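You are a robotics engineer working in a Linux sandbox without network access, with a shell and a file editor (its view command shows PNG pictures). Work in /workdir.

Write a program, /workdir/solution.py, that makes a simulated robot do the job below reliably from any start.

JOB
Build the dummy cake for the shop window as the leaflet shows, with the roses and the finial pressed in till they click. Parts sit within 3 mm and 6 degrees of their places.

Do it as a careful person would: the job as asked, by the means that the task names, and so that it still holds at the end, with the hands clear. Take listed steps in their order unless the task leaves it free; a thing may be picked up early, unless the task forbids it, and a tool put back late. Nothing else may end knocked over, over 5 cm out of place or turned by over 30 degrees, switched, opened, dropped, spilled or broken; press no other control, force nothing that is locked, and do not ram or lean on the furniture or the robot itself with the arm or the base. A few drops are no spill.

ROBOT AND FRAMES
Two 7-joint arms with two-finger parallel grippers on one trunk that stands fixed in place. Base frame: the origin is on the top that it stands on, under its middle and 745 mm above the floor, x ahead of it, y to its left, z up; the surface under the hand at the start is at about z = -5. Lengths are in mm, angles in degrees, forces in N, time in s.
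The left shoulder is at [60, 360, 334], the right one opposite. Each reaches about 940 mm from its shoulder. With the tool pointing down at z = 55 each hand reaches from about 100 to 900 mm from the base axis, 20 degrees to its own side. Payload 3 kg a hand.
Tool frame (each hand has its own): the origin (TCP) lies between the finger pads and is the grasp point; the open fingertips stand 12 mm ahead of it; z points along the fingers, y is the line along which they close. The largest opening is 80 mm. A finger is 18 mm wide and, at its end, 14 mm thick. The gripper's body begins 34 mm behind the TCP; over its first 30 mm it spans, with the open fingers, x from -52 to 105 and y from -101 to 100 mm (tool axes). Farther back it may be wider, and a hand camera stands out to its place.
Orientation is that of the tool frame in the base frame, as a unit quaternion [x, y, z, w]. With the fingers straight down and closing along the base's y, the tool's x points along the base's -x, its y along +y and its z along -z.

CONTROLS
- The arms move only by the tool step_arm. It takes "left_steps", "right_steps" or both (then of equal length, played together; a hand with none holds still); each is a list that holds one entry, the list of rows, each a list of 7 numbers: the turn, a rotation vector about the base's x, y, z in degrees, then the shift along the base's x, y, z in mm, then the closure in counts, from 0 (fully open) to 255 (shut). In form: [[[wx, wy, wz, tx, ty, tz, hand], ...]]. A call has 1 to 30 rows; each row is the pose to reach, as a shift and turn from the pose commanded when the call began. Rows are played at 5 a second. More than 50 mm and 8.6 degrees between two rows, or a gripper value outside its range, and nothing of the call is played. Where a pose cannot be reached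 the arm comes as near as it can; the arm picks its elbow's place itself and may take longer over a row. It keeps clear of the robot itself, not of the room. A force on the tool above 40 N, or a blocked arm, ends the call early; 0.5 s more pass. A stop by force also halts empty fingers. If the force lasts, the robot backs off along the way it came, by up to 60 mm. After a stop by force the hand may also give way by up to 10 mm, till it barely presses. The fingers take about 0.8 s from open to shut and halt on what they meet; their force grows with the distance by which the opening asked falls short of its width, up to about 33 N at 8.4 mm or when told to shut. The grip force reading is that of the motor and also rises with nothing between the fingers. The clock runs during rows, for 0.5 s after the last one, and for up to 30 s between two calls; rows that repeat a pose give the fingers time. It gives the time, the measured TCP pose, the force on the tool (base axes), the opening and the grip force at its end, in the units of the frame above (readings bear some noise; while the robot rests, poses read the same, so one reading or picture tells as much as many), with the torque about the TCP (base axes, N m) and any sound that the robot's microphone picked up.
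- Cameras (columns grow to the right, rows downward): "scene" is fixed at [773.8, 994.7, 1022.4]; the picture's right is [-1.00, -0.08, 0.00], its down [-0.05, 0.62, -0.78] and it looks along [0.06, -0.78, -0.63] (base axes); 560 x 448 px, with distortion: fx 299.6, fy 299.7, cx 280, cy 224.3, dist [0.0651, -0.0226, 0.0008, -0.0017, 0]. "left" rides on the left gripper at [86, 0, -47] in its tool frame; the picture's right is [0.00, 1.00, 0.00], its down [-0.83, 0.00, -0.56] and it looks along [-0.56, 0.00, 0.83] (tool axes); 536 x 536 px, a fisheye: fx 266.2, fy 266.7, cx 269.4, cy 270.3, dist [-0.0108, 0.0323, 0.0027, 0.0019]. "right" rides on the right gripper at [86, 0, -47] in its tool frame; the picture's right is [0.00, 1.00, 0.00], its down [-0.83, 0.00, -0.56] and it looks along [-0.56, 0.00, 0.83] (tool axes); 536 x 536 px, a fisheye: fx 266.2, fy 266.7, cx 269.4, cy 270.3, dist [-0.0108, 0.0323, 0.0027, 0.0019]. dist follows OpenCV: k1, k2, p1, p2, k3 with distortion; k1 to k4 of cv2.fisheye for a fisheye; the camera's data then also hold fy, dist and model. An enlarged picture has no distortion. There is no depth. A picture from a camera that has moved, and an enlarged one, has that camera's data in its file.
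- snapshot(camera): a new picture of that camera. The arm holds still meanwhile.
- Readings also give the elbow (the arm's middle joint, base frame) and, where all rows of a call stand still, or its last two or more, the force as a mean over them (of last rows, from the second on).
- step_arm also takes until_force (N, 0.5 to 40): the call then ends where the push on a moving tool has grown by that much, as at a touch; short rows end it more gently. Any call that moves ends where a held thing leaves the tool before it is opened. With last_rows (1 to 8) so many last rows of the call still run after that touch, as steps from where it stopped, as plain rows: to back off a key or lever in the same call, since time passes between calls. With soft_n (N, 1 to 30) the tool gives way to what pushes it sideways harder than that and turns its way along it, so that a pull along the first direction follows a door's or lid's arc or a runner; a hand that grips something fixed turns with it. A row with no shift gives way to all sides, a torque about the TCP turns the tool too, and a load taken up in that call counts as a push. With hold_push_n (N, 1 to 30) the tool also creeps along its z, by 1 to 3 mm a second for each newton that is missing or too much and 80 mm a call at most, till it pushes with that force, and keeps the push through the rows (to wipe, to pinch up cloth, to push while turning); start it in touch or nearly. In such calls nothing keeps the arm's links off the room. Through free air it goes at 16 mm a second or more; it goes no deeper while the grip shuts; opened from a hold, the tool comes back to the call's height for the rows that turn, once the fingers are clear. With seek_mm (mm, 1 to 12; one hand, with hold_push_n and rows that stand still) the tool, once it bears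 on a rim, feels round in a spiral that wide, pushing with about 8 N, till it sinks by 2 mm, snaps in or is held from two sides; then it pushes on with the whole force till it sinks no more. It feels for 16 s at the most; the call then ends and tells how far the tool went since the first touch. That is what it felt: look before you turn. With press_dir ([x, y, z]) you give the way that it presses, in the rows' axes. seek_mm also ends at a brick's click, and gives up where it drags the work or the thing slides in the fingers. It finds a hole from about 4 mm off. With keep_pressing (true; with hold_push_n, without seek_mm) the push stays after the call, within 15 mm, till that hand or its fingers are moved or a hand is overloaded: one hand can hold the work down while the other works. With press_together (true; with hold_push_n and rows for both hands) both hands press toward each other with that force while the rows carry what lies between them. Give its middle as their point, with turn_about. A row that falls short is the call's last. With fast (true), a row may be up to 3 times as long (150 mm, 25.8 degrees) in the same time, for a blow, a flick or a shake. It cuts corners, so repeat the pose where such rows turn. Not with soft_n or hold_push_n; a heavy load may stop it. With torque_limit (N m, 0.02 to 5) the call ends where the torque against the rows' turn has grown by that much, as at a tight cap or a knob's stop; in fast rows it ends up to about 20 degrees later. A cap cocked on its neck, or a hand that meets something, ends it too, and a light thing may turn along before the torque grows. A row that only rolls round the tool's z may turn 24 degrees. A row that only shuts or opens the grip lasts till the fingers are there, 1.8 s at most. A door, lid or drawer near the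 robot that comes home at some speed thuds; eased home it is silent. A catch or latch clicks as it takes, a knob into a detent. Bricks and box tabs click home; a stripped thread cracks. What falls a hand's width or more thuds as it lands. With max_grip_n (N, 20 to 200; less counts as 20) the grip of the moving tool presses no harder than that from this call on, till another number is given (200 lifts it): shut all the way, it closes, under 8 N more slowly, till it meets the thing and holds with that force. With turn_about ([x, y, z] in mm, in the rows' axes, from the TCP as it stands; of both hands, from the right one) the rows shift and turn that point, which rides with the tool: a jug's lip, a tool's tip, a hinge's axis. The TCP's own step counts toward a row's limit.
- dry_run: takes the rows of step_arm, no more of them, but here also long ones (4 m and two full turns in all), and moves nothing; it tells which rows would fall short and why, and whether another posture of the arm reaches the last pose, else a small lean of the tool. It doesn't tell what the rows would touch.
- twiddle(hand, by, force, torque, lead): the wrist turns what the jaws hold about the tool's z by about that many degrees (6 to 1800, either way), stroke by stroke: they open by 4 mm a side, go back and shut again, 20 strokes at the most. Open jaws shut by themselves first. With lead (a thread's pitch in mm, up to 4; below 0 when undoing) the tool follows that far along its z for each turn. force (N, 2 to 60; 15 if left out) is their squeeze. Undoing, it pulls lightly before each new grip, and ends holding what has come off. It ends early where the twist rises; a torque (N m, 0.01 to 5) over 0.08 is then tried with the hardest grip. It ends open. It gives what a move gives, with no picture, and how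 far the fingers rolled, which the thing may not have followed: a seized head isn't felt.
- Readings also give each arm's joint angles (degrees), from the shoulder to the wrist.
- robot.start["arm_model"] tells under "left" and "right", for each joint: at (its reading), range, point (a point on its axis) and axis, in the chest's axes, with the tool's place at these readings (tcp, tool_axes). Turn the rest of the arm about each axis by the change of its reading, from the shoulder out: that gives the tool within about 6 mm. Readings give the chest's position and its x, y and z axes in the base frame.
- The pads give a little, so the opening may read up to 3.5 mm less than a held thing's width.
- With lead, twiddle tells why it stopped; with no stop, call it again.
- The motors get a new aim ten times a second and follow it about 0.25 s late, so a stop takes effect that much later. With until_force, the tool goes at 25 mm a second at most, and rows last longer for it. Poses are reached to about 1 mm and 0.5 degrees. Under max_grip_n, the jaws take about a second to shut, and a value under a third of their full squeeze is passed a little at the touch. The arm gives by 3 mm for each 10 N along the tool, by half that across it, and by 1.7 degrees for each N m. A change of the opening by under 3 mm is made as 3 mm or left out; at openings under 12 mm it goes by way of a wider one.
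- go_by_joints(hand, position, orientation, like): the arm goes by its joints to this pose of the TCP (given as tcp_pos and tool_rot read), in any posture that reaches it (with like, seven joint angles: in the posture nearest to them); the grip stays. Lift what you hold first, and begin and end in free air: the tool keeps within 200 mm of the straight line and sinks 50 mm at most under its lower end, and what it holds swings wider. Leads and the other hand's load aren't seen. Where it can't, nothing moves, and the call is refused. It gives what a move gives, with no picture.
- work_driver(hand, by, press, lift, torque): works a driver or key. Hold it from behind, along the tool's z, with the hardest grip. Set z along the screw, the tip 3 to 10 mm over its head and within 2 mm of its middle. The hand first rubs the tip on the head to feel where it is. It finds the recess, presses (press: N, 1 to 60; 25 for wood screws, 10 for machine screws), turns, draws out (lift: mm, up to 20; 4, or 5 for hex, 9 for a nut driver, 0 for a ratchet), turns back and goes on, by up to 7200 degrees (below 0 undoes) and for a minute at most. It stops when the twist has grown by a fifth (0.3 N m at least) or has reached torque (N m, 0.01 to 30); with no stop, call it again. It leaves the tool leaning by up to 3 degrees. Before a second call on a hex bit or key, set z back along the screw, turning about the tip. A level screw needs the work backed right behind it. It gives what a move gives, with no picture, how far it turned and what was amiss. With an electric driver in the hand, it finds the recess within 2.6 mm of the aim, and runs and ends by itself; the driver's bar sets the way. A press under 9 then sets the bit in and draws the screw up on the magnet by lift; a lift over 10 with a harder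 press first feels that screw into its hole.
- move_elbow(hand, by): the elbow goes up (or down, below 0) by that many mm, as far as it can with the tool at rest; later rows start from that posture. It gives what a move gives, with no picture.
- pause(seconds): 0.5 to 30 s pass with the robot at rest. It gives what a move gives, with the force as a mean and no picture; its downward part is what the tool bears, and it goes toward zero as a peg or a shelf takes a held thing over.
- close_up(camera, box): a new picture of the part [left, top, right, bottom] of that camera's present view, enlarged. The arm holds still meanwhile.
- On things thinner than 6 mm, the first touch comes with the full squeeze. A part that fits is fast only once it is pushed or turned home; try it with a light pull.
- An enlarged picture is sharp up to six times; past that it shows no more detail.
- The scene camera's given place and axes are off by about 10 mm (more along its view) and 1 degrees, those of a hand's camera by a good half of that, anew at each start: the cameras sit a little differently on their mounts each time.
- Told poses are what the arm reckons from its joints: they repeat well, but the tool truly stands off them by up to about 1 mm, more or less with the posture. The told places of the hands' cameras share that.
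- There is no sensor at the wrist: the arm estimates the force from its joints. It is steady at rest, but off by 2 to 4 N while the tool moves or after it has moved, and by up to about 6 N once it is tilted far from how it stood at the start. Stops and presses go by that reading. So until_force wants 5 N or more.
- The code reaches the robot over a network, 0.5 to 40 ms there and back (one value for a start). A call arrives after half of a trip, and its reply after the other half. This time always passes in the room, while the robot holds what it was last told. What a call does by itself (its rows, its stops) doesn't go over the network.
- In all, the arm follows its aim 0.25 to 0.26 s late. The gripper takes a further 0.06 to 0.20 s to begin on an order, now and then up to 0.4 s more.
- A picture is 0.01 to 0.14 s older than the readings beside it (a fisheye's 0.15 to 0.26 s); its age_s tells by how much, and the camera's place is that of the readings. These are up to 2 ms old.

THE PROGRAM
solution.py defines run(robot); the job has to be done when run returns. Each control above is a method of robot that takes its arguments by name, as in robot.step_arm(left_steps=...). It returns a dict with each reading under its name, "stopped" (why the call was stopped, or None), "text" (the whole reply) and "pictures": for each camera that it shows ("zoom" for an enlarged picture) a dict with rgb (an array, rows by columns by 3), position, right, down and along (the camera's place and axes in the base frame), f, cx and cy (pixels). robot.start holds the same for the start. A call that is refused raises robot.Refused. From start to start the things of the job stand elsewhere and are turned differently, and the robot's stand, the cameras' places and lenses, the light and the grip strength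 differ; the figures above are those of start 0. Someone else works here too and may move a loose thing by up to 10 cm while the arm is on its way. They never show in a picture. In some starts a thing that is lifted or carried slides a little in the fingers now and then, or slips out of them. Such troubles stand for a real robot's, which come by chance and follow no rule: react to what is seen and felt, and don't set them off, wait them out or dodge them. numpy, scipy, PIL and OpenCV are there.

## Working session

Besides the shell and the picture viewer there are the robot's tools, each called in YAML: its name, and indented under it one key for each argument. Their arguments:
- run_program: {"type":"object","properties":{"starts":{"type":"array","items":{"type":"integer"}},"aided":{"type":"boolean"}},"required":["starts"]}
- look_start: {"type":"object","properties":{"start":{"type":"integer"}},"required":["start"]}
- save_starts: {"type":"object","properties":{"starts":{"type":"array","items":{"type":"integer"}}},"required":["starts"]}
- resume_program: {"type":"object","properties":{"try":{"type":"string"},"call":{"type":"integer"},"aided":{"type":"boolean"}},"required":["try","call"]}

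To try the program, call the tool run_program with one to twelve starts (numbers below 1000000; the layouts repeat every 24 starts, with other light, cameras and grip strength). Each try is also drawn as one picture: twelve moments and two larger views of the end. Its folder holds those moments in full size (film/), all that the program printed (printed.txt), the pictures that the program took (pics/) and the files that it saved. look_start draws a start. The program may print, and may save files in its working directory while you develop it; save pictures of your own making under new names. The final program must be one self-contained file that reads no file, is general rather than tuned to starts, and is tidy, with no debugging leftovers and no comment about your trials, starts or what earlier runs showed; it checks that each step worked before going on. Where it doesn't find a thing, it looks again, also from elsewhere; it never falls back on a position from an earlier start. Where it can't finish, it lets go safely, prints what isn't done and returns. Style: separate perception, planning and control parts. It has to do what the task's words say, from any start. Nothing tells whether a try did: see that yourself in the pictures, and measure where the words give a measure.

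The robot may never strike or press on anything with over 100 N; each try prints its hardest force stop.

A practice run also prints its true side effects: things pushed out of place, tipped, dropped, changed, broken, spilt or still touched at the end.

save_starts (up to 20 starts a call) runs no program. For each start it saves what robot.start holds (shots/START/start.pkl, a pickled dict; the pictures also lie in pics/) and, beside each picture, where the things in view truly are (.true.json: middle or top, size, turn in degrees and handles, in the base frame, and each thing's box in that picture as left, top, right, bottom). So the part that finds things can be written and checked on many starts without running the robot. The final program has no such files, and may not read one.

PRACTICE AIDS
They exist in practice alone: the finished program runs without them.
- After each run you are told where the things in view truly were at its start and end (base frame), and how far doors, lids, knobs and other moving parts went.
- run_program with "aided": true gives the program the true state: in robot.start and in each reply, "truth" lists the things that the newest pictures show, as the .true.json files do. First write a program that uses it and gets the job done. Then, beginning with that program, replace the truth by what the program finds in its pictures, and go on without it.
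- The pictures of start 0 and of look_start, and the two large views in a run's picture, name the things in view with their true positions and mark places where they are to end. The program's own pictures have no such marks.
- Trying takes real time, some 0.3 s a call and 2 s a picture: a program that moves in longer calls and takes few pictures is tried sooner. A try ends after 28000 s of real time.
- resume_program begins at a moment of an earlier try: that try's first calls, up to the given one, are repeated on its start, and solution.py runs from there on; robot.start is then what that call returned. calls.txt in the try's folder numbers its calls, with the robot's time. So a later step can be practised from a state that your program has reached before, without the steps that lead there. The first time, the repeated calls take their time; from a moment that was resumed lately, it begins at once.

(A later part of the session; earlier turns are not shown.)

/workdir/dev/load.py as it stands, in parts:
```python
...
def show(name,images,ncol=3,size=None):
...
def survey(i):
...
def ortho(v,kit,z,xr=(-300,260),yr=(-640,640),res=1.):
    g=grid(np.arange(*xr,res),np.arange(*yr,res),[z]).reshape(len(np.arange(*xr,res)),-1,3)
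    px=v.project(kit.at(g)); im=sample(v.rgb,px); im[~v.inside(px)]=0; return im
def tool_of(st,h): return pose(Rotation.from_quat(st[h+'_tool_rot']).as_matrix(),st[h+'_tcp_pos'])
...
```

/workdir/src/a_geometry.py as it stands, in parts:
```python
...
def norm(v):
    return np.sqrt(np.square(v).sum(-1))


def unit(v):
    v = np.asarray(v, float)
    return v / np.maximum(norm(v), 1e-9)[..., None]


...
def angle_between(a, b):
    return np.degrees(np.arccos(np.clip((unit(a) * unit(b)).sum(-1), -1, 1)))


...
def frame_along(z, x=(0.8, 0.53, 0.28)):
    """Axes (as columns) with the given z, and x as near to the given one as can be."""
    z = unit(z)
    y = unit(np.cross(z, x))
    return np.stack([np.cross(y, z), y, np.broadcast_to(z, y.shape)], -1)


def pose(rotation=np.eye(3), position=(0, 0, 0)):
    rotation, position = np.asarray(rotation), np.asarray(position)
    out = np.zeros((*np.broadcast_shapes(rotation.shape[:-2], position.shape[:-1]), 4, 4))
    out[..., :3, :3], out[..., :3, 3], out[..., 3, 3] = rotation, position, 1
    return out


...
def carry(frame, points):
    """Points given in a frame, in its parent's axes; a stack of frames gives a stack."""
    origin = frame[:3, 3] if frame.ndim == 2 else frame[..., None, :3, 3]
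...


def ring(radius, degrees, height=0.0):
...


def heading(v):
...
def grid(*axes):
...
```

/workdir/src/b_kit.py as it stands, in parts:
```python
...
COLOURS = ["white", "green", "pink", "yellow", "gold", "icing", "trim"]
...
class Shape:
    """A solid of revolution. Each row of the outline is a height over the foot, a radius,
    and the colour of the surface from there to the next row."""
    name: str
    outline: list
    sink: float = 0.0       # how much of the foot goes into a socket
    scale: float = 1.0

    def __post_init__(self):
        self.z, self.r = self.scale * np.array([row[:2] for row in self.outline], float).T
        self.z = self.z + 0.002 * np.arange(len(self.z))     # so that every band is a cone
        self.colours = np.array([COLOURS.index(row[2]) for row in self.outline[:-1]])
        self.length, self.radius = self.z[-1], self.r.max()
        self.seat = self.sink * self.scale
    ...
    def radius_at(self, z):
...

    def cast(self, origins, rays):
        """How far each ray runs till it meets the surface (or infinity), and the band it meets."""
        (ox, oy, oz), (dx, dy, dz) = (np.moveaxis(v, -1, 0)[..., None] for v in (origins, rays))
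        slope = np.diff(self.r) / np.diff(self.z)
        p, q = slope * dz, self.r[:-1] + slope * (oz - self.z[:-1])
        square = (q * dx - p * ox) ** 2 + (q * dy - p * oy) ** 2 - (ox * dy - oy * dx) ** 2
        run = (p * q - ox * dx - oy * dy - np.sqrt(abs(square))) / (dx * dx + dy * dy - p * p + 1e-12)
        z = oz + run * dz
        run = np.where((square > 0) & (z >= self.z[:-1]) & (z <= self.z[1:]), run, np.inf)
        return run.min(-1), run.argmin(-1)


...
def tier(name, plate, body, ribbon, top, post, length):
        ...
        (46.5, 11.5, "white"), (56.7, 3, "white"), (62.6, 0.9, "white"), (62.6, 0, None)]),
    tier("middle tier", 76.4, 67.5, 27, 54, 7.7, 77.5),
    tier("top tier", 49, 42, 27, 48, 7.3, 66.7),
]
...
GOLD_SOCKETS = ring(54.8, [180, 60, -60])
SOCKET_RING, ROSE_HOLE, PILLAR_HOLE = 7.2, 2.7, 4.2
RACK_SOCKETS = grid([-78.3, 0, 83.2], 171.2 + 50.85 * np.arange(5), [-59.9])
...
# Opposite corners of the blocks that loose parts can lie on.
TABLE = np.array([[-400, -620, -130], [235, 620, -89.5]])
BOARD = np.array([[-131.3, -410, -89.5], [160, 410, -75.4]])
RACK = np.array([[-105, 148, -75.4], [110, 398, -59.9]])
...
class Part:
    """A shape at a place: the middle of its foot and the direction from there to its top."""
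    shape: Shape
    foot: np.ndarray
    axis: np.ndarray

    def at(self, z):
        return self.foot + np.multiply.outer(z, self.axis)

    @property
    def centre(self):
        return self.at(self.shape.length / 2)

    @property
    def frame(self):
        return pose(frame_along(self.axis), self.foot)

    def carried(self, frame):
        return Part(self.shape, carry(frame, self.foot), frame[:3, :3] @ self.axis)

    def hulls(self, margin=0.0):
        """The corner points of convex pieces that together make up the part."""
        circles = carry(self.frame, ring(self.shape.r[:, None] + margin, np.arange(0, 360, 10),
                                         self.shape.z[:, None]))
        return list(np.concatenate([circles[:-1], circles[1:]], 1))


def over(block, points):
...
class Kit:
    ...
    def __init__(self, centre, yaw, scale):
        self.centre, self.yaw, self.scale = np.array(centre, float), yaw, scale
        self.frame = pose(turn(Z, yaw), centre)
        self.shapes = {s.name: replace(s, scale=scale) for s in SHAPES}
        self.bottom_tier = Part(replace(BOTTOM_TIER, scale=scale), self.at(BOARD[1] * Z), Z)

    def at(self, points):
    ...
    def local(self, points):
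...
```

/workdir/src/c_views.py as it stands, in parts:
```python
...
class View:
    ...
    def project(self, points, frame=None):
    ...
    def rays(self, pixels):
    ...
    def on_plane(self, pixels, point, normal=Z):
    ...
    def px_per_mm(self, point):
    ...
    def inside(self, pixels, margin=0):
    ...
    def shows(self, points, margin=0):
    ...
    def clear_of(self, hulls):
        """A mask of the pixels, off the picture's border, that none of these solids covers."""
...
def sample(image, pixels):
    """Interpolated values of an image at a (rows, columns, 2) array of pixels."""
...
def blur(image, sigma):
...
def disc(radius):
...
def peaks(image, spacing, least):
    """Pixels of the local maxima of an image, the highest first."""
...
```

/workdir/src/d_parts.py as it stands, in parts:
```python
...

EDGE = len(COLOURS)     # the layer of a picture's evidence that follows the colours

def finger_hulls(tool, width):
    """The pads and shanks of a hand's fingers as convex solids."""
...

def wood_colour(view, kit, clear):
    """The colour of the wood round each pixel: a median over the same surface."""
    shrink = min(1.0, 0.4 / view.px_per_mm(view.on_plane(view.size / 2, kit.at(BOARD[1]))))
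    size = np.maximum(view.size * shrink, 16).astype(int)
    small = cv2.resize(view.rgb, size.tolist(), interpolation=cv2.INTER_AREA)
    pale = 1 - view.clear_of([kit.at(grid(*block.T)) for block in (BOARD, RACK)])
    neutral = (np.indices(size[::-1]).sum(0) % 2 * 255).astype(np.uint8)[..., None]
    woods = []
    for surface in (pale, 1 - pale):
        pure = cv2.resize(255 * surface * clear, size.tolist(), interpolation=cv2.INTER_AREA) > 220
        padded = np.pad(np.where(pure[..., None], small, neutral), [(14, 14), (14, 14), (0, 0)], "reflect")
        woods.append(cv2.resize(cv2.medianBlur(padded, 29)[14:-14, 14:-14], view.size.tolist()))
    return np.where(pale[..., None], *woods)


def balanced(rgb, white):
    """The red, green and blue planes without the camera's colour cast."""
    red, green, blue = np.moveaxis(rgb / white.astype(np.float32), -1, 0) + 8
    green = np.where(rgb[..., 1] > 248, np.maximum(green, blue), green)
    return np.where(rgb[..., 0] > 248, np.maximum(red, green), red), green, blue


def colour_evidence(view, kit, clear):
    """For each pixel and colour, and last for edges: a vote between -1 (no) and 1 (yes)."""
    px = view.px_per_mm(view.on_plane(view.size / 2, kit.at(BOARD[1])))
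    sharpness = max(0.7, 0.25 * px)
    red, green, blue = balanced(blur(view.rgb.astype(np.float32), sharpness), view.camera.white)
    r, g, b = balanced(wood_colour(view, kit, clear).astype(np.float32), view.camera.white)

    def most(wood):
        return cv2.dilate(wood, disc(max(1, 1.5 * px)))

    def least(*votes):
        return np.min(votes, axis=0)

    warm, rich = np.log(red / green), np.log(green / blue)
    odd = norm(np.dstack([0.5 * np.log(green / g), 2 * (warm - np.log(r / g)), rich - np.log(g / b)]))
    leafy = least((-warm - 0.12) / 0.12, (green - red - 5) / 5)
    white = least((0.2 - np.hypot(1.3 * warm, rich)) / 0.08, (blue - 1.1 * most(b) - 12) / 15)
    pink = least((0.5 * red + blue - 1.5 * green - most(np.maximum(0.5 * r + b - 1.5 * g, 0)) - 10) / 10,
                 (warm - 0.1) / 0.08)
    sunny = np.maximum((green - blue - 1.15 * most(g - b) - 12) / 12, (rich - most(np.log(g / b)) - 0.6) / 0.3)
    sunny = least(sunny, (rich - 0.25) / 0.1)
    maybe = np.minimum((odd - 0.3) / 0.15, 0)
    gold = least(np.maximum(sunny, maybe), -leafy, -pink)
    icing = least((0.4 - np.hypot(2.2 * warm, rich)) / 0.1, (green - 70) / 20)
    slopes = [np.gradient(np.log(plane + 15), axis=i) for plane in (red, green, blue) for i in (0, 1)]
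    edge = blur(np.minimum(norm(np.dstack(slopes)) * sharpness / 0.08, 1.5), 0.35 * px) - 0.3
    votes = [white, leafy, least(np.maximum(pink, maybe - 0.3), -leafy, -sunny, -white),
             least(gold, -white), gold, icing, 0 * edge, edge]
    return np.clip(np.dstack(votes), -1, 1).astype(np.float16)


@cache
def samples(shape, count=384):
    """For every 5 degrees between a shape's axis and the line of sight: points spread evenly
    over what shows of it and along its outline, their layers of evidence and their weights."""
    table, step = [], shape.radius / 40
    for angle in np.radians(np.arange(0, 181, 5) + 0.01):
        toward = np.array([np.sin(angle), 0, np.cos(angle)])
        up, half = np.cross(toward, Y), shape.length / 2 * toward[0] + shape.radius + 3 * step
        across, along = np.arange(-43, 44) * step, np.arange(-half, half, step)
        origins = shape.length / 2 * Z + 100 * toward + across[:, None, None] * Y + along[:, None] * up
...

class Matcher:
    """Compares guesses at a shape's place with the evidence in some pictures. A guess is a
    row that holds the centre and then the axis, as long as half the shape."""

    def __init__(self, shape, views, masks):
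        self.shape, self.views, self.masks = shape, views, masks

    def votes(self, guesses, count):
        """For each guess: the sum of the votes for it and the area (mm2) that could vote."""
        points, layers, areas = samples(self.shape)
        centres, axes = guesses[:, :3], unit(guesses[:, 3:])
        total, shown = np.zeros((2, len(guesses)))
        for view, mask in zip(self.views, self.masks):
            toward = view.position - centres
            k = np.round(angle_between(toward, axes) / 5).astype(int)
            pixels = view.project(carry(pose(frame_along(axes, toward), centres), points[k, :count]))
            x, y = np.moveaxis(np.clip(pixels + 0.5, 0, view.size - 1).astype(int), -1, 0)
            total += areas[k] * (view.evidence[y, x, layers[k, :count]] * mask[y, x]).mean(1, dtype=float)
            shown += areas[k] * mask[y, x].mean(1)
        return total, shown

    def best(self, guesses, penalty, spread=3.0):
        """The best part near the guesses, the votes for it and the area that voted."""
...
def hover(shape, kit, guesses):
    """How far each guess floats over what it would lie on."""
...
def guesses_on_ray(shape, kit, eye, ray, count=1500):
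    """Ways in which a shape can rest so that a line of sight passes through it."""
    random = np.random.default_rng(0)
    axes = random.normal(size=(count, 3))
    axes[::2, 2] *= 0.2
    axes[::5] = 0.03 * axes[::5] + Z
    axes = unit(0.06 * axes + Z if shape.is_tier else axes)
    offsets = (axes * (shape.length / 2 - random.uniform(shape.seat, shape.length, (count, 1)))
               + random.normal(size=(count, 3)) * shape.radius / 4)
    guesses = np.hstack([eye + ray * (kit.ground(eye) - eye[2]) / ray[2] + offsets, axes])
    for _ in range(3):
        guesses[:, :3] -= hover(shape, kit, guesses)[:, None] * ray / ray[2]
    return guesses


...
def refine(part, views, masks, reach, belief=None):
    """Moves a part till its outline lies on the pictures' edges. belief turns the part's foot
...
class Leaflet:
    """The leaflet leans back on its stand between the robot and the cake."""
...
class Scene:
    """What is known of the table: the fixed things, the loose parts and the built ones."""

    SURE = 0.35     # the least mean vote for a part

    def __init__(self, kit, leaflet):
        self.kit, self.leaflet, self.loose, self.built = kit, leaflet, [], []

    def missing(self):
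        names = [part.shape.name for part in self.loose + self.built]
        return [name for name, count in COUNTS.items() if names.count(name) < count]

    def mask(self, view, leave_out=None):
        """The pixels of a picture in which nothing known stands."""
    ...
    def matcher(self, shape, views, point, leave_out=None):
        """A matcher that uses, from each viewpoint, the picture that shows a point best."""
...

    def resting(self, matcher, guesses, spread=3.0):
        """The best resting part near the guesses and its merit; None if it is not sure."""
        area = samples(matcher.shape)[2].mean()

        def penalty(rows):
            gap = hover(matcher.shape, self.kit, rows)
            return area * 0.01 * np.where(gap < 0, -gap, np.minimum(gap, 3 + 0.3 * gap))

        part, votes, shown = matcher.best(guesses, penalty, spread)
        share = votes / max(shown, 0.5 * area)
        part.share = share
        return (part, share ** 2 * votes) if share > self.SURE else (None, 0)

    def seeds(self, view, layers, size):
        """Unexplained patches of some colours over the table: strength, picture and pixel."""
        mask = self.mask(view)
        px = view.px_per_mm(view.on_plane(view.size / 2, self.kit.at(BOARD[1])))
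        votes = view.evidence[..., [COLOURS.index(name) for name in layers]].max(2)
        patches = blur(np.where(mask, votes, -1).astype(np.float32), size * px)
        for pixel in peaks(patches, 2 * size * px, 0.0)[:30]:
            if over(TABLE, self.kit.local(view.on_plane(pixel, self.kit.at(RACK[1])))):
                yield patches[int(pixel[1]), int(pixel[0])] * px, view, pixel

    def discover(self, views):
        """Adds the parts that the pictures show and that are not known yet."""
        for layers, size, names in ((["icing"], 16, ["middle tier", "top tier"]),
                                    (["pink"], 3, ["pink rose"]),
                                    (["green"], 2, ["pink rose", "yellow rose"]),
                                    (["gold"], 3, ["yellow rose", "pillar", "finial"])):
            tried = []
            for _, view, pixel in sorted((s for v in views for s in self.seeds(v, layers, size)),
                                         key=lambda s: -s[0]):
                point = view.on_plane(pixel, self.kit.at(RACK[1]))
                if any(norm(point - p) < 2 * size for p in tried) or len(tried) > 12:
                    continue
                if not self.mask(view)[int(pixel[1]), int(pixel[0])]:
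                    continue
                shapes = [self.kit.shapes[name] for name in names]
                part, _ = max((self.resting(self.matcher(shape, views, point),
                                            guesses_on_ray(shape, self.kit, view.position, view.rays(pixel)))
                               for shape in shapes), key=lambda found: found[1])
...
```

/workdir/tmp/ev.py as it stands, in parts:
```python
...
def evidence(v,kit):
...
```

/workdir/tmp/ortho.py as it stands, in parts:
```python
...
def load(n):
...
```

```bash
cd /workdir && python3 - <<'EOF'
import re
p='src/b_kit.py'; s=open(p).read()
s=re.sub(r'def tier\(.*?\n\n\n','''def tier(name, plate, body, top, post, length):
    return Shape(name, [
        (0, 0, "trim"), (0, plate, "trim"), (7.5, plate, "trim"), (7.5, body, "trim"),
        (27, body, "icing"), (top - 4, body, "icing"), (top - 1.2, body - 1.2, "icing"),
        (top, body - 4, "icing"), (top, post, "icing"), (length - 1.5, post, "icing"),
        (length, post - 1.5, "icing"), (length, 0, None)], sink=top)


''',s,flags=re.S)
s=s.replace('76.4, 67.5, 27, 54, 7.7, 77.5','76.2, 68.2, 52.6, 7.8, 77.3').replace('49, 42, 27, 48, 7.3, 66.7','48.8, 41.8, 46.9, 7.4, 66.6')
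s=s.replace("# how much of the foot goes into a socket","# how much of the foot goes into a socket; of a tier, its top face")
s=s.replace("SOCKET_RING, ROSE_HOLE","UPPER_GOLD_SOCKETS = ring(33.15, [180, 60, -60])        # in the middle tier's top face\nYELLOW_SOCKETS = ring(54.15, [0, 120, -120])\nSOCKET_RING, ROSE_HOLE")
open(p,'w').write(s)
p='src/d_parts.py'; s=open(p).read()
s=s.replace("random.uniform(shape.seat, shape.length, (count, 1))","random.uniform(0.15, 0.95, (count, 1)) * shape.length")
open(p,'w').write(s)
EOF
export OMP_NUM_THREADS=1 OPENBLAS_NUM_THREADS=1; (python3 tmp/det.py 0 1 2 3 4 5 6 > tmp/o1.txt 2>&1 & python3 tmp/det.py 7 8 9 10 11 12 13 > tmp/o2.txt 2>&1; wait); cat tmp/o1.txt tmp/o2.txt | sed 's/\.0,/,/g'
```

```text
0 t 0.3 15.1 leaf [366.  53.] 203 0.56 minshare 0.64 err [1.23 0.7  0.97 3.86] extra [('yellow rose', 589, 508, 6, 0.92), ('finial', 733, -192, 22, 0.84), ('finial', 503, -223, 27, 0.7), ('finial', 503, -190, 28, 0.46), ('yellow rose', 370, 310, 9, 0.37)]
1 t 0.2 13.9 leaf [366. -93.] 195 0.55 minshare 0.74 err [0.56 0.41 0.84 3.12] extra [('top tier', 144, 309, 30, 0.38), ('yellow rose', 452, 334, 8, 0.77), ('finial', 639, -287, 23, 0.9)]
2 t 0.2 13.5 leaf [308.  -3.] 211 0.58 minshare 0.54 err [0.62 0.68 0.72 2.98] extra [('yellow rose', 360, 266, 15, 0.57), ('finial', 663, -131, 18, 0.62)]
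3 t 0.2 16.4 leaf [ 365. -227.] 195 0.44 minshare 0.62 err [1.09 1.56 1.22 3.42] extra [('yellow rose', 659, 248, 26, 0.92), ('finial', 677, -265, 21, 0.86), ('pillar', 508, -409, 29, 0.36), ('finial', 553, -413, 26, 0.52), ('yellow rose', 366, -22, 3, 0.35), ('yellow rose', 694, 31, 14, 0.45), ('yellow rose', 536, -2, 18, 0.49), ('yellow rose', 723, 138, 16, 0.35)]
     middle tier [542, -353, 46.0] [3.5, 5.4, 2.2] 0 2 0.73
4 t 0.2 16.9 leaf [349. -75.] 217 0.64 minshare 0.44 err [0.51 0.51 0.8  2.58] extra [('middle tier', 592, -306, 59, 0.39), ('middle tier', 79, -364, 36, 0.68), ('yellow rose', 438, 289, 21, 0.86), ('finial', 674, -150, 24, 0.71), ('pillar', 397, -308, 39, 0.43), ('yellow rose', 686, -45, 22, 0.53)]
5 t 0.3 16.5 leaf [ 362. -142.] 217 0.49 minshare 0.41 err [0.86 0.91 0.8  3.32] extra [('middle tier', 642, -28, 60, 0.61), ('middle tier', 611, -358, 55, 0.55), ('middle tier', 594, -496, 52, 0.4), ('middle tier', 527, 6, 61, 0.52), ('middle tier', 478, -349, 61, 0.4), ('yellow rose', 496, 262, 9, 0.79), ('finial', 645, 453, 11, 0.58), ('finial', 598, 456, 14, 0.5), ('yellow rose', 572, 76, 31, 0.37)]
6 t 0.3 13.4 leaf [307. 105.] 204 0.6 minshare 0.45 err [0.55 0.93 0.89 2.5 ] extra [('middle tier', 79, -352, 28, 0.58), ('yellow rose', 630, 178, 15, 0.79), ('finial', 667, -278, 9, 0.85)]
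7 t 0.3 12.1 leaf [ 390. -109.] 203 0.53 minshare 0.36 err [0.69 0.69 1.11 3.16] extra [('yellow rose', 692, 328, 8, 0.82), ('finial', 778, -201, 8, 0.81)]
8 t 0.2 13.5 leaf [ 345. -122.] 215 0.63 minshare 0.47 err [0.79 0.78 0.72 3.97] extra [('top tier', 131, 322, 32, 0.53), ('yellow rose', 605, 231, 19, 0.77), ('finial', 671, -116, 17, 0.76), ('pillar', 406, -343, 36, 0.72), ('yellow rose', 409, -321, 23, 0.42)]
     pink rose [573, 111, 27.0] [-0.6, -0.1, 0.4] 0 11 0.82
9 t 0.2 15.4 leaf [306. -21.] 199 0.65 minshare 0.57 err [0.53 0.85 1.2  3.08] extra [('yellow rose', 687, 114, 9, 0.83), ('finial', 693, -178, 6, 0.85), ('yellow rose', 630, -460, 16, 0.58)]
     middle tier [399, -350, 44.0] [-0.8, 0.2, 3.6] 0 3 0.7
10 t 0.2 12.7 leaf [334. -34.] 218 0.57 minshare 0.37 err [0.65 0.61 0.98 1.98] extra [('middle tier', 96, -364, 34, 0.42), ('yellow rose', 472, 355, 10, 0.56), ('finial', 695, -264, 10, 0.92), ('yellow rose', 398, -378, 23, 0.38), ('yellow rose', 678, -67, 13, 0.4)]
     middle tier [470, -368, 45.0] [0.8, -1.8, 3.0] 0 2 0.72
11 t 0.2 14.9 leaf [323. -50.] 196 0.51 minshare 0.72 err [0.38 0.62 1.13 2.3 ] extra [('middle tier', 571, 241, 62, 0.39), ('middle tier', 591, -228, 51, 0.6), ('top tier', 473, 236, 56, 0.39), ('middle tier', 489, -186, 47, 0.45), ('middle tier', 588, 118, 57, 0.57), ('middle tier', 580, -333, 50, 0.45), ('top tier', 450, 123, 55, 0.36), ('middle tier', 588, -100, 54, 0.39), ('top tier', 145, 307, 29, 0.52), ('top tier', 609, 35, 48, 0.44), ('pink rose', 710, 583, 3, 0.37), ('finial', 718, -68, 8, 0.91), ('yellow rose', 428, 412, 4, 0.89)]
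     MISS yellow sugar rose [622, 281, 19.0] 91
12 t 0.2 16.6 leaf [356.   5.] 216 0.59 minshare 0.63 err [0.64 1.05 1.01 4.14] extra [('middle tier', 580, 338, 78, 0.4), ('yellow rose', 667, 438, 19, 0.91), ('finial', 562, -118, 22, 0.9)]
     pink rose [572, 443, 9.0] [0.9, 0.8, 1.4] 107 -12 0.83
13 t 0.2 14.5 leaf [322.  -8.] 198 0.66 minshare 0.41 err [0.52 0.9  1.32 5.4 ] extra [('middle tier', 101, -338, 45, 0.64), ('yellow rose', 731, 147, 9, 0.9), ('finial', 731, -2, 12, 0.81), ('pillar', 493, -278, 27, 0.36), ('yellow rose', 372, -321, 22, 0.51), ('finial', 335, 642, 18, 0.43)]
     middle tier [428, -281, 50.0] [-0.1, 2, 3.3] 0 3 0.76
     MISS cake pillar [665, 239, 21.0] 90
     MISS cake pillar [464, 245, 47.0] 0
     MISS cake pillar [412, 131, 21.0] 90
     MISS cake pillar [716, 323, 32.0] 0
     MISS cake pillar [666, 71, 21.0] 93
     pink rose [615, 180, 31.0] [-1.2, -1.3, 0.3] 0 10 0.79
     pink rose [428, 335, 23.0] [-0.1, -0.2, 0.8] 90 -10 0.75
```

```bash
cd /workdir && cat >> dev/load.py <<'EOF'
def paint(E,ch=(0,1,2,4)):
    E=E[...,list(ch)].astype(float); C=np.array([[1,1,1],[0,1,0],[1,.2,.8],[1,.8,0]])
    return (((E.max(2)+1)/2)**1.5)[...,None]*C[E.argmax(2)]
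def scene_of(i):
    kit,V,T=survey(i); views=V['left']['tiles']+V['right']['tiles']
    for v in views: v.blinds=finger_hulls(tool_of(v.state,v.hand),80)
    return Scene(kit,Leaflet(V['left']['wide']+V['right']['wide'],kit)),views,T
EOF
python3 - <<'EOF'
exec(open('/workdir/dev/load.py').read())
a=[];b=[]
for i,k in((13,2),(5,10),(0,14),(11,2)):
    sc,views,T=scene_of(i); v=views[k]; sc.mask(v); a.append(v.rgb); b.append(paint(v.evidence)); print(v.camera.white)
show('v',a+b,4,450)
EOF
```

```text
[1.21 1.   0.79]
[1.2  1.   0.88]
[1.01 1.   0.88]
[1.04 1.   0.85]
```

View /workdir/tmp/v.png

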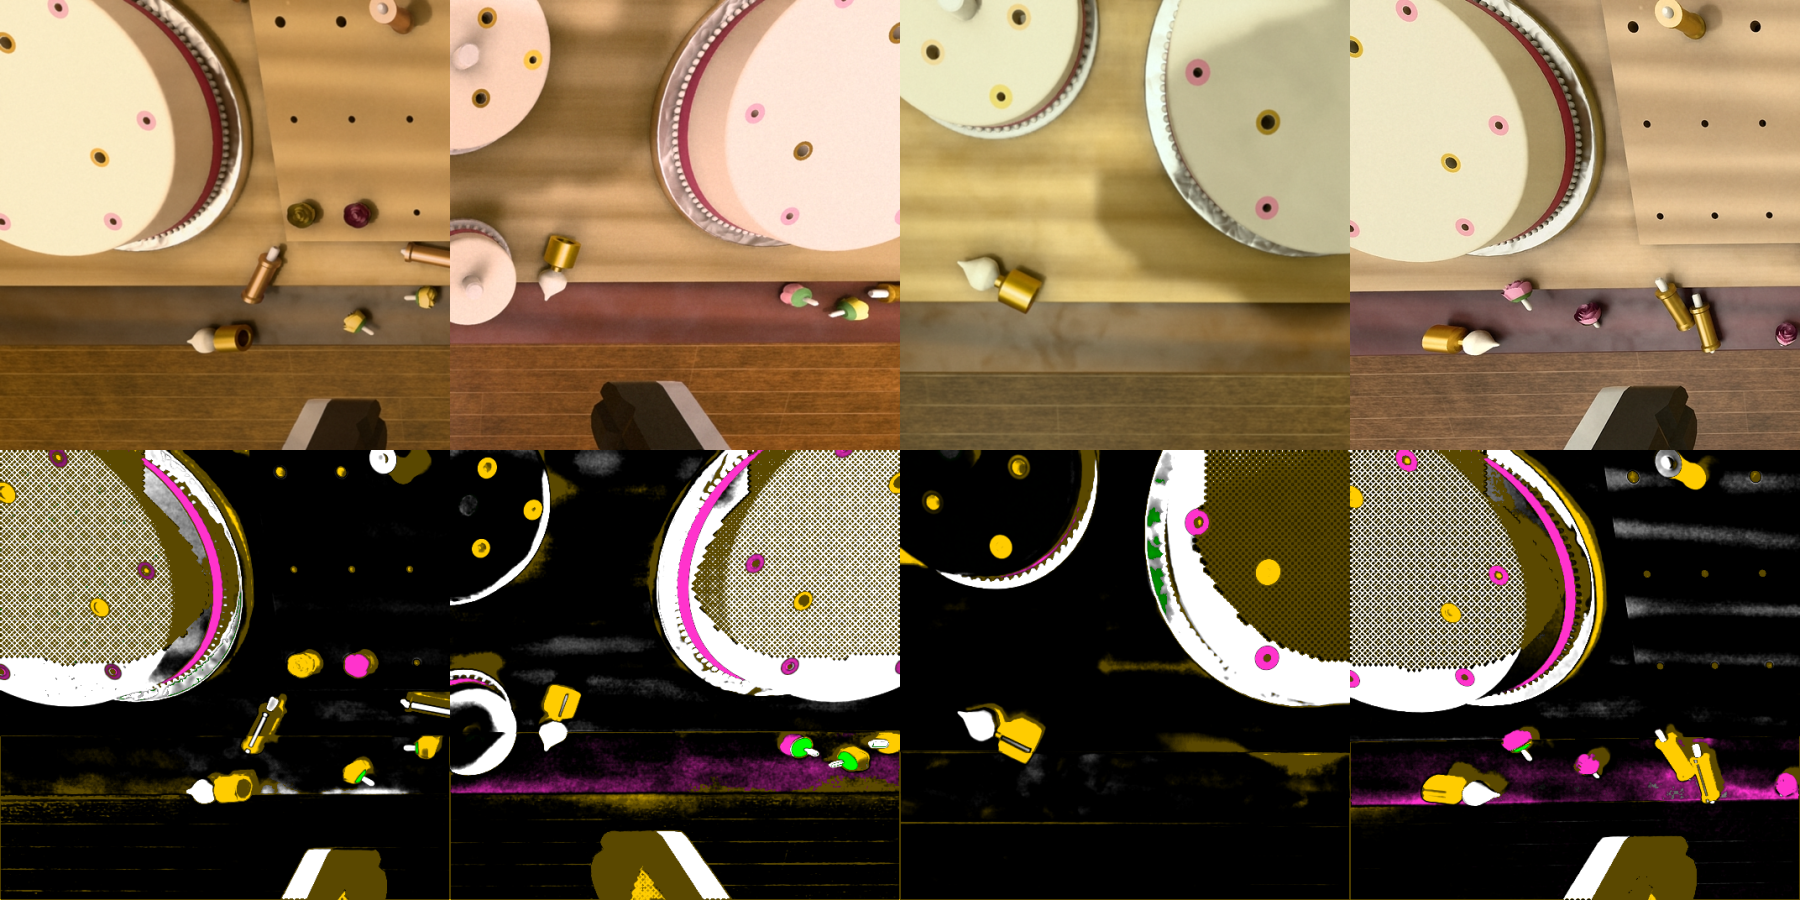

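```bash
cd /workdir && python3 - <<'EOF'
exec(open('/workdir/dev/load.py').read())
for i in range(0,14):
    kit,V,T=survey(i); out=[]
    for h,k,yr in(('right',3,(-520,-420)),('right',2,(-200,-100)),('left',2,(50,150)),('left',3,(420,520))):
        o=np.log(ortho(V[h]['tiles'][k],kit,-89.5,(190,270),yr).astype(np.float32)+10); g=np.median(norm(np.gradient(blur(o,.8),axis=0)),1); out.append(190+g.argmax())
    for h,yr in(('right',(-680,-540)),('left',(540,680))):
        o=np.log(ortho(V[h]['wide'][0],kit,-89.5,(-100,150),yr).astype(np.float32)+10); g=np.median(norm(np.gradient(blur(o,.8),axis=1)),0); out.append(yr[0]+g.argmax())
    print(i,(np.array(out)*kit.scale).round(),round(kit.scale,3))
EOF
```

```text
0 [ 227.  261.  227.  263. -617.  618.] 1.003
1 [ 251.  251.  226.  250. -616.  618.] 0.945
2 [ 228.  256.  227.  253. -618.  619.] 0.973
3 [ 229.  256.  227.  246. -618.  617.] 0.955
4 [ 230.  260.  227.  235. -621.  619.] 0.998
5 [ 229.  257.  227.  251. -617.  618.] 0.965
6 [ 229.  259.  227.  229. -618.  618.] 0.983
7 [ 228.  264.  227.  230. -619.  616.] 1.003
8 [ 228.  255.  228.  251. -618.  618.] 0.974
9 [ 262.  255.  227.  228. -620.  619.] 0.996
10 [ 257.  254.  227.  258. -618.  619.] 0.979
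11 [ 229.  253.  226.  248. -620.  618.] 0.945
12 [ 229.  252.  227.  229. -621.  619.] 0.967
13 [ 229.  229.  227.  261. -619.  619.] 0.973
```

```bash
cd /workdir && python3 - <<'EOF'
import re
p='src/b_kit.py'; s=open(p).read()
s=s.replace("TABLE = np.array([[-400, -620, -130], [235, 620, -89.5]])","TABLE = np.array([[-700, -618, -130], [228, 618, -89.5]])")
s=s.replace('''        self.bottom_tier = Part(''','''        self.table = TABLE / [scale, scale, 1]
        self.bottom_tier = Part(''')
open(p,'w').write(s)
p='src/d_parts.py'; s=open(p).read()
s=s.replace("EDGE = len(COLOURS)     # the layer of a picture's evidence that follows the colours","# A picture's evidence has a layer for each colour, then six for edges of six directions.\nEDGES = len(COLOURS)")
a=s.index('def wood_colour'); b=s.index('def balanced')
s=s[:a]+'''def wood_colour(view, kit, clear, px_per_mm):
    """The colour of the wood round each pixel: a median over the same surface."""
    size = np.maximum(view.size * min(1.0, 0.4 / px_per_mm), 16).astype(int).tolist()
    small = cv2.resize(view.rgb, size, interpolation=cv2.INTER_AREA)
    table = grid(*np.linspace(*kit.table[:, :2], 30).T, kit.table[1:, 2])
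    surfaces = (view.clear_of([kit.at(grid(*block.T)) for block in (BOARD, RACK)])
                + view.clear_of([kit.at(table)]))
    neutral = (np.indices(size[::-1]).sum(0) % 2 * 255).astype(np.uint8)[..., None]
    wood = np.zeros_like(view.rgb)
    for surface in np.unique(surfaces):
        pure = cv2.resize(255 * clear * (surfaces == surface), size, interpolation=cv2.INTER_AREA) > 220
        padded = np.pad(np.where(pure[..., None], small, neutral), [(14, 14), (14, 14), (0, 0)], "reflect")
        median = cv2.resize(cv2.medianBlur(padded, 29)[14:-14, 14:-14], view.size.tolist())
        wood = np.where(surfaces[..., None] == surface, median, wood)
    return wood.astype(np.float32)


'''+s[b:]
a=s.index('def colour_evidence'); b=s.index('class Matcher')
s=s[:a]+'''def colour_evidence(view, kit, clear):
    """For each pixel and layer: a vote between -100 (no) and 100 (yes)."""
    px = view.px_per_mm(view.on_plane(view.size / 2, kit.at(BOARD[1])))
    softness = max(0.7, 0.25 * px)
    red, green, blue = balanced(blur(view.rgb.astype(np.float32), softness), view.camera.white)
    r, g, b = balanced(wood_colour(view, kit, clear, px), view.camera.white)

    def most(wood):
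        return cv2.dilate(wood, disc(max(1, 1.5 * px)))

    def least(*votes):
        return np.min(votes, axis=0)

    warm, rich = np.log(red / green), np.log(green / blue)
    warmer, richer = warm - most(np.log(r / g)), rich - most(np.log(g / b))
    darker = np.log(g / green)
    odd = np.minimum((norm(np.dstack([0.5 * darker, 2 * warmer, richer])) - 0.3) / 0.15, 0)
    leafy = least((-warm - 0.12) / 0.12, (green - red - 5) / 5)
    white = least((0.2 - np.hypot(1.3 * warm, rich)) / 0.08, (blue - 1.1 * most(b) - 12) / 15)
    pink = least((0.5 * red + blue - 1.5 * green - most(np.maximum(0.5 * r + b - 1.5 * g, 0)) - 10) / 10,
                 (warm - 0.1) / 0.08, (0.3 - rich) / 0.1)
    sunny = np.max([(green - blue - 1.15 * most(g - b) - 12) / 12, (richer - 0.65) / 0.3,
                    (warmer - 0.35 * np.maximum(richer, 0) - 0.08) / 0.06], axis=0)
    sunny = least(sunny, (rich - 0.25) / 0.1)
    gold = least(np.maximum(sunny, odd), -leafy, -pink)
    icing = least((0.3 - np.hypot(2.2 * warm, rich)) / 0.1, (green - 70) / 20)
    votes = [white, leafy, least(np.maximum(pink, odd - 0.3), -leafy, -sunny, -white),
             least(gold, -white), gold, icing, 0 * icing]

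    down, right = np.gradient(np.log(np.dstack([red, green, blue]) + 15), axis=(0, 1))
    doubled = ((right + 1j * down) ** 2).sum(2) * (softness / 0.07) ** 2
    doubled = doubled / np.maximum(np.sqrt(abs(doubled)), abs(doubled) / 1.8 + 1e-6)
    cosine, sine = blur(doubled.real, 0.35 * px), blur(doubled.imag, 0.35 * px)
    votes += [np.maximum(c * cosine + s * sine, -0.2) - 0.3 for c, s, _ in ring(1, np.arange(0, 360, 60)).tolist()]
    return np.dstack([np.clip(100 * vote, -100, 100).astype(np.int8) for vote in votes])


@cache
def samples(shape, count=384):
    """For every 5 degrees between a shape's axis and the line of sight: points spread evenly
    over what shows of it and along its edges, their colours (EDGES on an edge), the edges'
    directions, and the area (mm2) that all of them stand for."""
    table, step = [], shape.radius / 40
    for angle in np.radians(np.arange(0, 181, 5) + 0.01):
        toward = np.array([np.sin(angle), 0, np.cos(angle)])
        up, half = np.cross(toward, Y), shape.length / 2 * toward[0] + shape.radius + 3 * step
        across, along = np.arange(-43, 44) * step, np.arange(-half, half, step)
        origins = shape.length / 2 * Z + 100 * toward + across[:, None, None] * Y + along[:, None] * up
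        runs, bands = shape.cast(origins, -toward)
        seen = np.isfinite(runs)
        drawing = (seen * (shape.colours[bands] + 1)).astype(np.float32)
        rim = drawing > cv2.erode(drawing, disc(1))
        directions = heading(np.dstack(np.gradient(blur(drawing, 1.5))))[seen]
        colours = np.where(rim, EDGES, shape.colours[bands])[seen]
        weights = np.select([colours == EDGES, colours == COLOURS.index("white")], [7, 2], 1) * step ** 2
        order = np.argsort(colours, kind="stable")
        shares = (0.5 + np.arange(count) * (5 ** 0.5 - 1) / 2) % 1
        picks = order[np.searchsorted(np.cumsum(weights[order]), shares * weights.sum())]
        points = origins[seen] - runs[seen, None] * toward - shape.length / 2 * Z
        table.append((points[picks], colours[picks], directions[picks], weights.sum()))
    return tuple(np.array(column) for column in zip(*table))


'''+s[b:]
a=s.index('        points, layers, areas = samples'); b=s.index('        return total, shown')
s=s[:a]+'''        points, colours, directions, areas = samples(self.shape)
        centres, axes = guesses[:, :3], unit(guesses[:, 3:])
        total, shown = np.zeros((2, len(guesses)))
        for view, mask in zip(self.views, self.masks):
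            toward = view.position - centres
            k, frames = np.round(angle_between(toward, axes) / 5).astype(int), frame_along(axes, toward)
            pixels = view.project(carry(pose(frames, centres), points[k, :count]))
            x, y = np.moveaxis(np.clip(pixels + 0.5, 0, view.size - 1).astype(int), -1, 0)
            roll = heading(view.project(centres + frames[..., 1]) - view.project(centres))
            layers = colours[k, :count]
            layers = layers + (layers == EDGES) * ((roll[:, None] - directions[k, :count] + 375).astype(int) // 30 % 6)
            total += areas[k] * (view.evidence[y, x, layers] * mask[y, x]).mean(1) / 100
            shown += areas[k] * mask[y, x].mean(1)
'''+s[b:]
s=s[:s.index('    def resting(')]+'''    def resting(self, matcher, guesses, spread=3.0):
        """The best resting part near the guesses, or None if the pictures hardly show one."""
        shape = matcher.shape
        area = samples(shape)[3].mean()

        def penalty(rows):
            gap = hover(shape, self.kit, rows)
            return area * 0.01 * np.where(gap < 0, -gap, np.minimum(gap, 3 + 0.3 * gap))

        part, votes, shown = matcher.best(guesses, penalty, spread)
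        share = votes / max(shown, 0.4 * area * len(matcher.views), 1)
        if shape.is_tier and share > 0.1:
            part, share = refine(part, matcher.views, matcher.masks, 4,
                                 lambda p: 5 * hover(shape, self.kit, np.r_[p.centre, p.axis][None]))
            share -= 0.15
        part.merit = share ** 2 * votes / len(matcher.views or [0])
        part.share = share
        return part if share > self.SURE else None

    def seeds(self, view, colour, size):
        """Unexplained patches of a colour over the table: strength, picture and pixel."""
        mask = self.mask(view)
        px = view.px_per_mm(view.on_plane(view.size / 2, self.kit.at(BOARD[1])))
        votes = np.where(mask, view.evidence[..., COLOURS.index(colour)], -100)
        patches = blur(votes.astype(np.float32), size * px)
        for pixel in peaks(patches, min(2 * size * px, 12), 0.0)[:30]:
            point = view.on_plane(pixel, self.kit.at(RACK[1]))
            if over(self.kit.table, self.kit.local(point)) and point[0] > self.NEAREST:
                yield patches[int(pixel[1]), int(pixel[0])] * px, view, pixel

    def discover(self, views):
        """Adds the parts that the pictures show and that are not known yet."""
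        for colour, size, names in (("icing", 16, ["middle tier", "top tier"]),
                                    ("pink", 3, ["pink rose"]),
                                    ("green", 2, ["pink rose", "yellow rose"]),
                                    ("gold", 3, ["yellow rose", "pillar", "finial"]),
                                    ("white", 1.5, ["yellow rose", "pillar", "finial"])):
            tried, shapes = [], [self.kit.shapes[name] for name in names]
            seeds = [seed for view in views for seed in self.seeds(view, colour, size)]
            for _, view, pixel in sorted(seeds, key=lambda seed: -seed[0]):
                point = view.on_plane(pixel, self.kit.at(RACK[1]))
                if (len(tried) > 10 or any(norm(point - p) < 6 + 2 * size for p in tried)
                        or not self.mask(view)[int(pixel[1]), int(pixel[0])]):
                    continue
                found = [self.resting(self.matcher(shape, views, point),
                                      guesses_on_ray(shape, self.kit, view.position, view.rays(pixel)))
                         for shape in shapes]
                part = max(filter(None, found), key=lambda p: p.merit, default=None)
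                if part is None or any(part.overlaps(other) for other in self.loose + self.built):
                    tried.append(point)
                    continue
                self.loose.append(part)
                for view in views:
                    if part.shape.is_tier and view.shows(part.centre, -100):
                        view.evidence = None


'''
s=s.replace("    SURE = 0.35     # the least mean vote for a part\n","    SURE = 0.25         # the least mean vote for a part\n    NEAREST = 200       # the robot's own foot reaches nearly this far ahead\n")
open(p,'w').write(s)
p='src/b_kit.py'; s=open(p).read()
s=s.replace('''    axis: np.ndarray

''','''    axis: np.ndarray
    merit: float = 0.0      # how plainly the pictures showed it

''')
s=s.replace('''    def hulls(self''','''    def distance(self, points):
        """How far points lie outside the part; below 0 inside."""
        z = (points - self.foot) @ self.axis
        return self.shape.distance(z, norm(points - self.at(z)))

    def overlaps(self, other):
        z = np.linspace(0.1, 0.9, 9) * self.shape.length
        return (other.distance(self.at(z)) < self.shape.radius_at(z) - 5).any()

    def hulls(self''')
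s=s.replace('''    def cast(self''','''    def distance(self, z, r):
        """How far the points at these heights and radii lie outside; below 0 inside."""
        rise, flare = np.diff(self.z), np.diff(self.r)
        dz, dr = z[..., None] - self.z[:-1], r[..., None] - self.r[:-1]
        share = np.clip((dz * rise + dr * flare) / (rise ** 2 + flare ** 2), 0, 1)
        gap = np.hypot(dz - share * rise, dr - share * flare).min(-1)
        return np.where(r < self.radius_at(z), -gap, gap)

    def cast(self''')
open(p,'w').write(s)
EOF
cat > tmp/detall.sh <<'EOF'
export OMP_NUM_THREADS=1 OPENBLAS_NUM_THREADS=1; (python3 tmp/det.py 0 1 2 3 4 5 6 > tmp/o1.txt 2>&1 & python3 tmp/det.py 7 8 9 10 11 12 13 > tmp/o2.txt 2>&1; wait); cat tmp/o1.txt tmp/o2.txt | sed "s/\.0,/,/g; s/'//g"
EOF
sed -i "s/'leaf',sc.leaflet.frame.*contrast,2),//" tmp/det.py; bash tmp/detall.sh
```

```text
0 t 0.3 12.4 minshare 0.58 err [1.26 0.67 0.58 2.97] extra [(yellow rose, 589, 508, 6, 0.88), (finial, 733, -193, 22, 0.82), (pillar, 648, 666, 28, 0.41)]
1 t 0.3 12.3 minshare 0.65 err [0.4  0.54 0.6  1.85] extra [(yellow rose, 452, 334, 8, 0.71), (finial, 640, -287, 23, 0.86), (finial, 572, 562, 20, 0.38)]
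2 t 0.3 14.0 minshare 0.50 err [0.36 0.54 0.74 3.2 ] extra [(yellow rose, 360, 267, 16, 0.49), (finial, 663, -131, 17, 0.63), (yellow rose, 501, 699, 7, 0.32)]
3 t 0.3 15.0 minshare 0.55 err [0.43 0.87 1.24 3.68] extra [(yellow rose, 659, 247, 26, 0.88), (finial, 677, -265, 21, 0.84), (pillar, 666, 511, 28, 0.71)]
     pink rose [440, 325, 7.0] [-0.6, -0.1, -3.6] 90 -3 0.82
4 t 0.2 14.4 minshare 0.39 err [0.45 0.44 0.72 2.72] extra [(yellow rose, 438, 290, 21, 0.8), (finial, 674, -150, 24, 0.7)]
5 t 0.2 18.8 minshare 0.41 err [0.96 1.37 0.96 3.35] extra [(yellow rose, 495, 262, 10, 0.81), (finial, 671, -388, 21, 0.89), (finial, 373, 475, 14, 0.33), (finial, 398, 476, 10, 0.39), (yellow rose, 677, 448, 8, 0.27)]
     pillar [419, 57, 18.0] [-1, 3.8, -2.5] 50 5 0.66
6 t 0.2 11.3 minshare 0.46 err [0.48 0.8  0.7  2.6 ] extra [(yellow rose, 631, 178, 15, 0.74), (finial, 666, -278, 10, 0.87), (pillar, 603, 642, 23, 0.62), (finial, 273, 663, 2, 0.33), (yellow rose, 659, -598, 3, 0.3), (yellow rose, 339, -622, -0, 0.28), (finial, 580, 679, 2, 0.31)]
7 t 0.3 11.7 minshare 0.32 err [0.75 0.53 1.   2.6 ] extra [(yellow rose, 692, 329, 8, 0.82), (finial, 779, -200, 9, 0.8), (pillar, 774, -737, 10, 0.47), (pillar, 462, -714, 24, 0.48)]
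8 t 0.3 13.9 minshare 0.45 err [0.66 0.58 0.79 3.94] extra [(yellow rose, 606, 231, 18, 0.7), (finial, 670, -116, 17, 0.78), (yellow rose, 702, -713, 9, 0.46), (yellow rose, 397, -741, 4, 0.25)]
     pink rose [573, 111, 27.0] [1.5, -0.9, 0.6] 0 14 0.83
9 t 0.2 14.1 minshare 0.54 err [0.6  0.87 0.68 4.81] extra [(yellow rose, 687, 114, 8, 0.77), (finial, 694, -178, 5, 0.85)]
     pink rose [396, 206, 17.0] [-0.4, 1.2, -0.5] 90 -13 0.69
10 t 0.3 11.3 minshare 0.38 err [0.62 0.36 0.64 2.22] extra [(yellow rose, 472, 355, 10, 0.54), (finial, 695, -264, 10, 0.91)]
11 t 0.3 17.7 minshare 0.67 err [0.43 0.5  0.69 3.36] extra [(middle tier, 276, 667, 57, 0.46), (finial, 718, -69, 7, 0.9), (yellow rose, 428, 411, 4, 0.87), (pillar, 597, 607, 26, 0.59), (pillar, 300, 602, 20, 0.27), (pillar, 320, 587, 11, 0.37), (pillar, 245, 604, 21, 0.42), (pillar, 344, 630, 11, 0.51), (yellow rose, 688, -628, 9, 0.26)]
12 t 0.3 13.3 minshare 0.48 err [0.57 0.88 0.86 3.75] extra [(yellow rose, 668, 438, 19, 0.84), (finial, 562, -118, 21, 0.85), (yellow rose, 717, -571, 10, 0.26), (pillar, 554, 710, 9, 0.51)]
     pink rose [572, 443, 9.0] [1.2, 1.2, 0.9] 107 -12 0.48
13 t 0.2 16.9 minshare 0.29 err [ 0.56  0.67  2.07 47.66] extra [(yellow rose, 731, 146, 10, 0.81), (finial, 731, -2, 12, 0.8), (yellow rose, 645, 586, 9, 0.49), (pillar, 620, 575, 17, 0.29), (finial, 358, 621, 31, 0.36), (finial, 336, 633, 26, 0.26), (finial, 452, 637, 13, 0.26), (yellow rose, 614, -655, 12, 0.26), (pillar, 673, 584, 32, 0.3)]
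     MISS cake pillar [665, 239, 21.0] 90
     pillar [464, 245, 47.0] [-1.2, 0.6, 7.4] 0 178 0.29
     MISS cake pillar [412, 131, 21.0] 90
```

```bash
cd /workdir && python3 - <<'EOF'
exec(open('/workdir/dev/load.py').read())
sc,views,T=scene_of(13); ims=[]; ims2=[]
def crop(v,im,c,r=45):
    p=v.project(c); h=int(r*v.px_per_mm(c)); return cv2.resize(cv2.getRectSubPix(np.ascontiguousarray(im),(2*h,2*h),tuple(p.tolist())),(300,300),interpolation=cv2.INTER_CUBIC)
for c in ([665,239,21],[412,131,21],[464,245,47]):
    c=np.array(c,float); sh=sc.kit.shapes['pillar']; m=sc.matcher(sh,views,c); sc.SURE=-1
    p=sc.resting(m,guesses_on_ray(sh,sc.kit,m.views[0].position,unit(c-m.views[0].position))); print(p.centre,p.axis,p.share,len(m.views))
    for v in m.views[:2]: ims.append(crop(v,v.rgb,c)); ims2.append(crop(v,(255*paint(v.evidence/100)).astype(np.uint8),c))
show('v',ims+ims2,6)
EOF
```

```text
[664.62 238.41  22.5 ] [-0.3  -0.95  0.04] 0.21113281974426018 2
[410.97 130.89  21.19] [ 0.51 -0.86  0.02] 0.16279738500045968 3
[462.64 245.45  54.23] [-0.02  0.03 -1.  ] 0.29483636103383676 3
```

View /workdir/tmp/v.png

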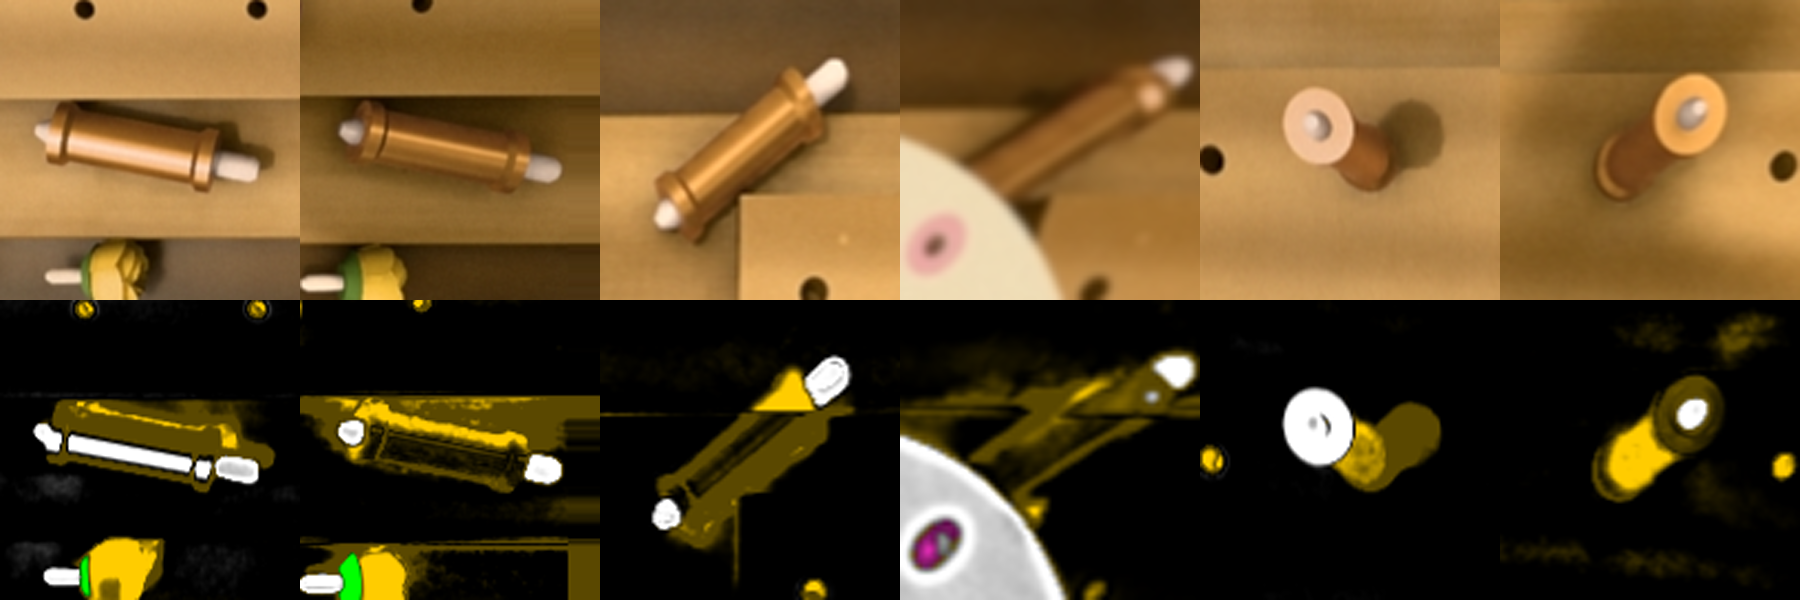

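```bash
cd /workdir && python3 - <<'EOF'
exec(open('/workdir/dev/load.py').read())
sc,views,T=scene_of(13)
for c,ax in (([665,239,21],[-.3,-.95,0]),([412,131,21],[.51,-.86,0])):
    c=np.array(c,float); m=sc.matcher(sc.kit.shapes['pillar'],views,c)
    for v,mk in list(zip(m.views,m.masks))[:2]:
        px=v.project(c+np.arange(-18,19,3)[:,None]*np.cross(ax,Z))[None]
        R,G,B=balanced(sample(v.rgb,px).astype(np.float32),v.camera.white); r,g,b=balanced(sample(wood_colour(v,sc.kit,mk,1.5),px),v.camera.white)
        print('G',G[0].round(),g[0,6].round());print('w',np.log(R/G)[0],np.log(r/g)[0,6].round(2)); print('r',np.log(G/B)[0],np.log(g/b)[0,6].round(2))
EOF
```

```text
G [163. 165. 156. 146. 132. 213. 185.  95.  73.  44.  78.  98. 168.] 153.0
w [0.08 0.07 0.08 0.09 0.19 0.02 0.11 0.27 0.31 0.28 0.1  0.09 0.07] 0.09
r [ 0.29  0.28  0.28  0.25  0.47 -0.04  0.17  0.75  0.78  1.21  0.33  0.28  0.26] 0.28
G [114. 110.  95.  81.  81. 100. 134.  89.  62.  43.  46.  41. 122.] 104.0
w [0.1  0.12 0.11 0.15 0.26 0.22 0.19 0.28 0.32 0.23 0.18 0.24 0.1 ] 0.14
r [0.48 0.49 0.57 0.65 0.71 0.7  0.59 0.74 0.66 1.29 1.08 1.24 0.43] 0.59
G [149. 144. 105.  61.  72.  89. 143. 185. 126. 129.  82.  82.  85.] 152.0
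w [0.12 0.11 0.09 0.18 0.28 0.26 0.19 0.14 0.21 0.13 0.17 0.14 0.14] 0.12
r [0.42 0.35 0.42 0.86 0.73 0.77 0.58 0.37 0.58 0.37 0.55 0.35 0.39] 0.37
G [122. 117. 105.  97.  78. 107. 107. 107.  97.  66.  48.  39.  42.] 123.0
w [0.16 0.15 0.14 0.16 0.25 0.21 0.23 0.24 0.25 0.3  0.28 0.25 0.24] 0.16
r [0.52 0.49 0.48 0.48 0.85 0.56 0.62 0.6  0.57 0.76 1.12 1.31 1.07] 0.49
```

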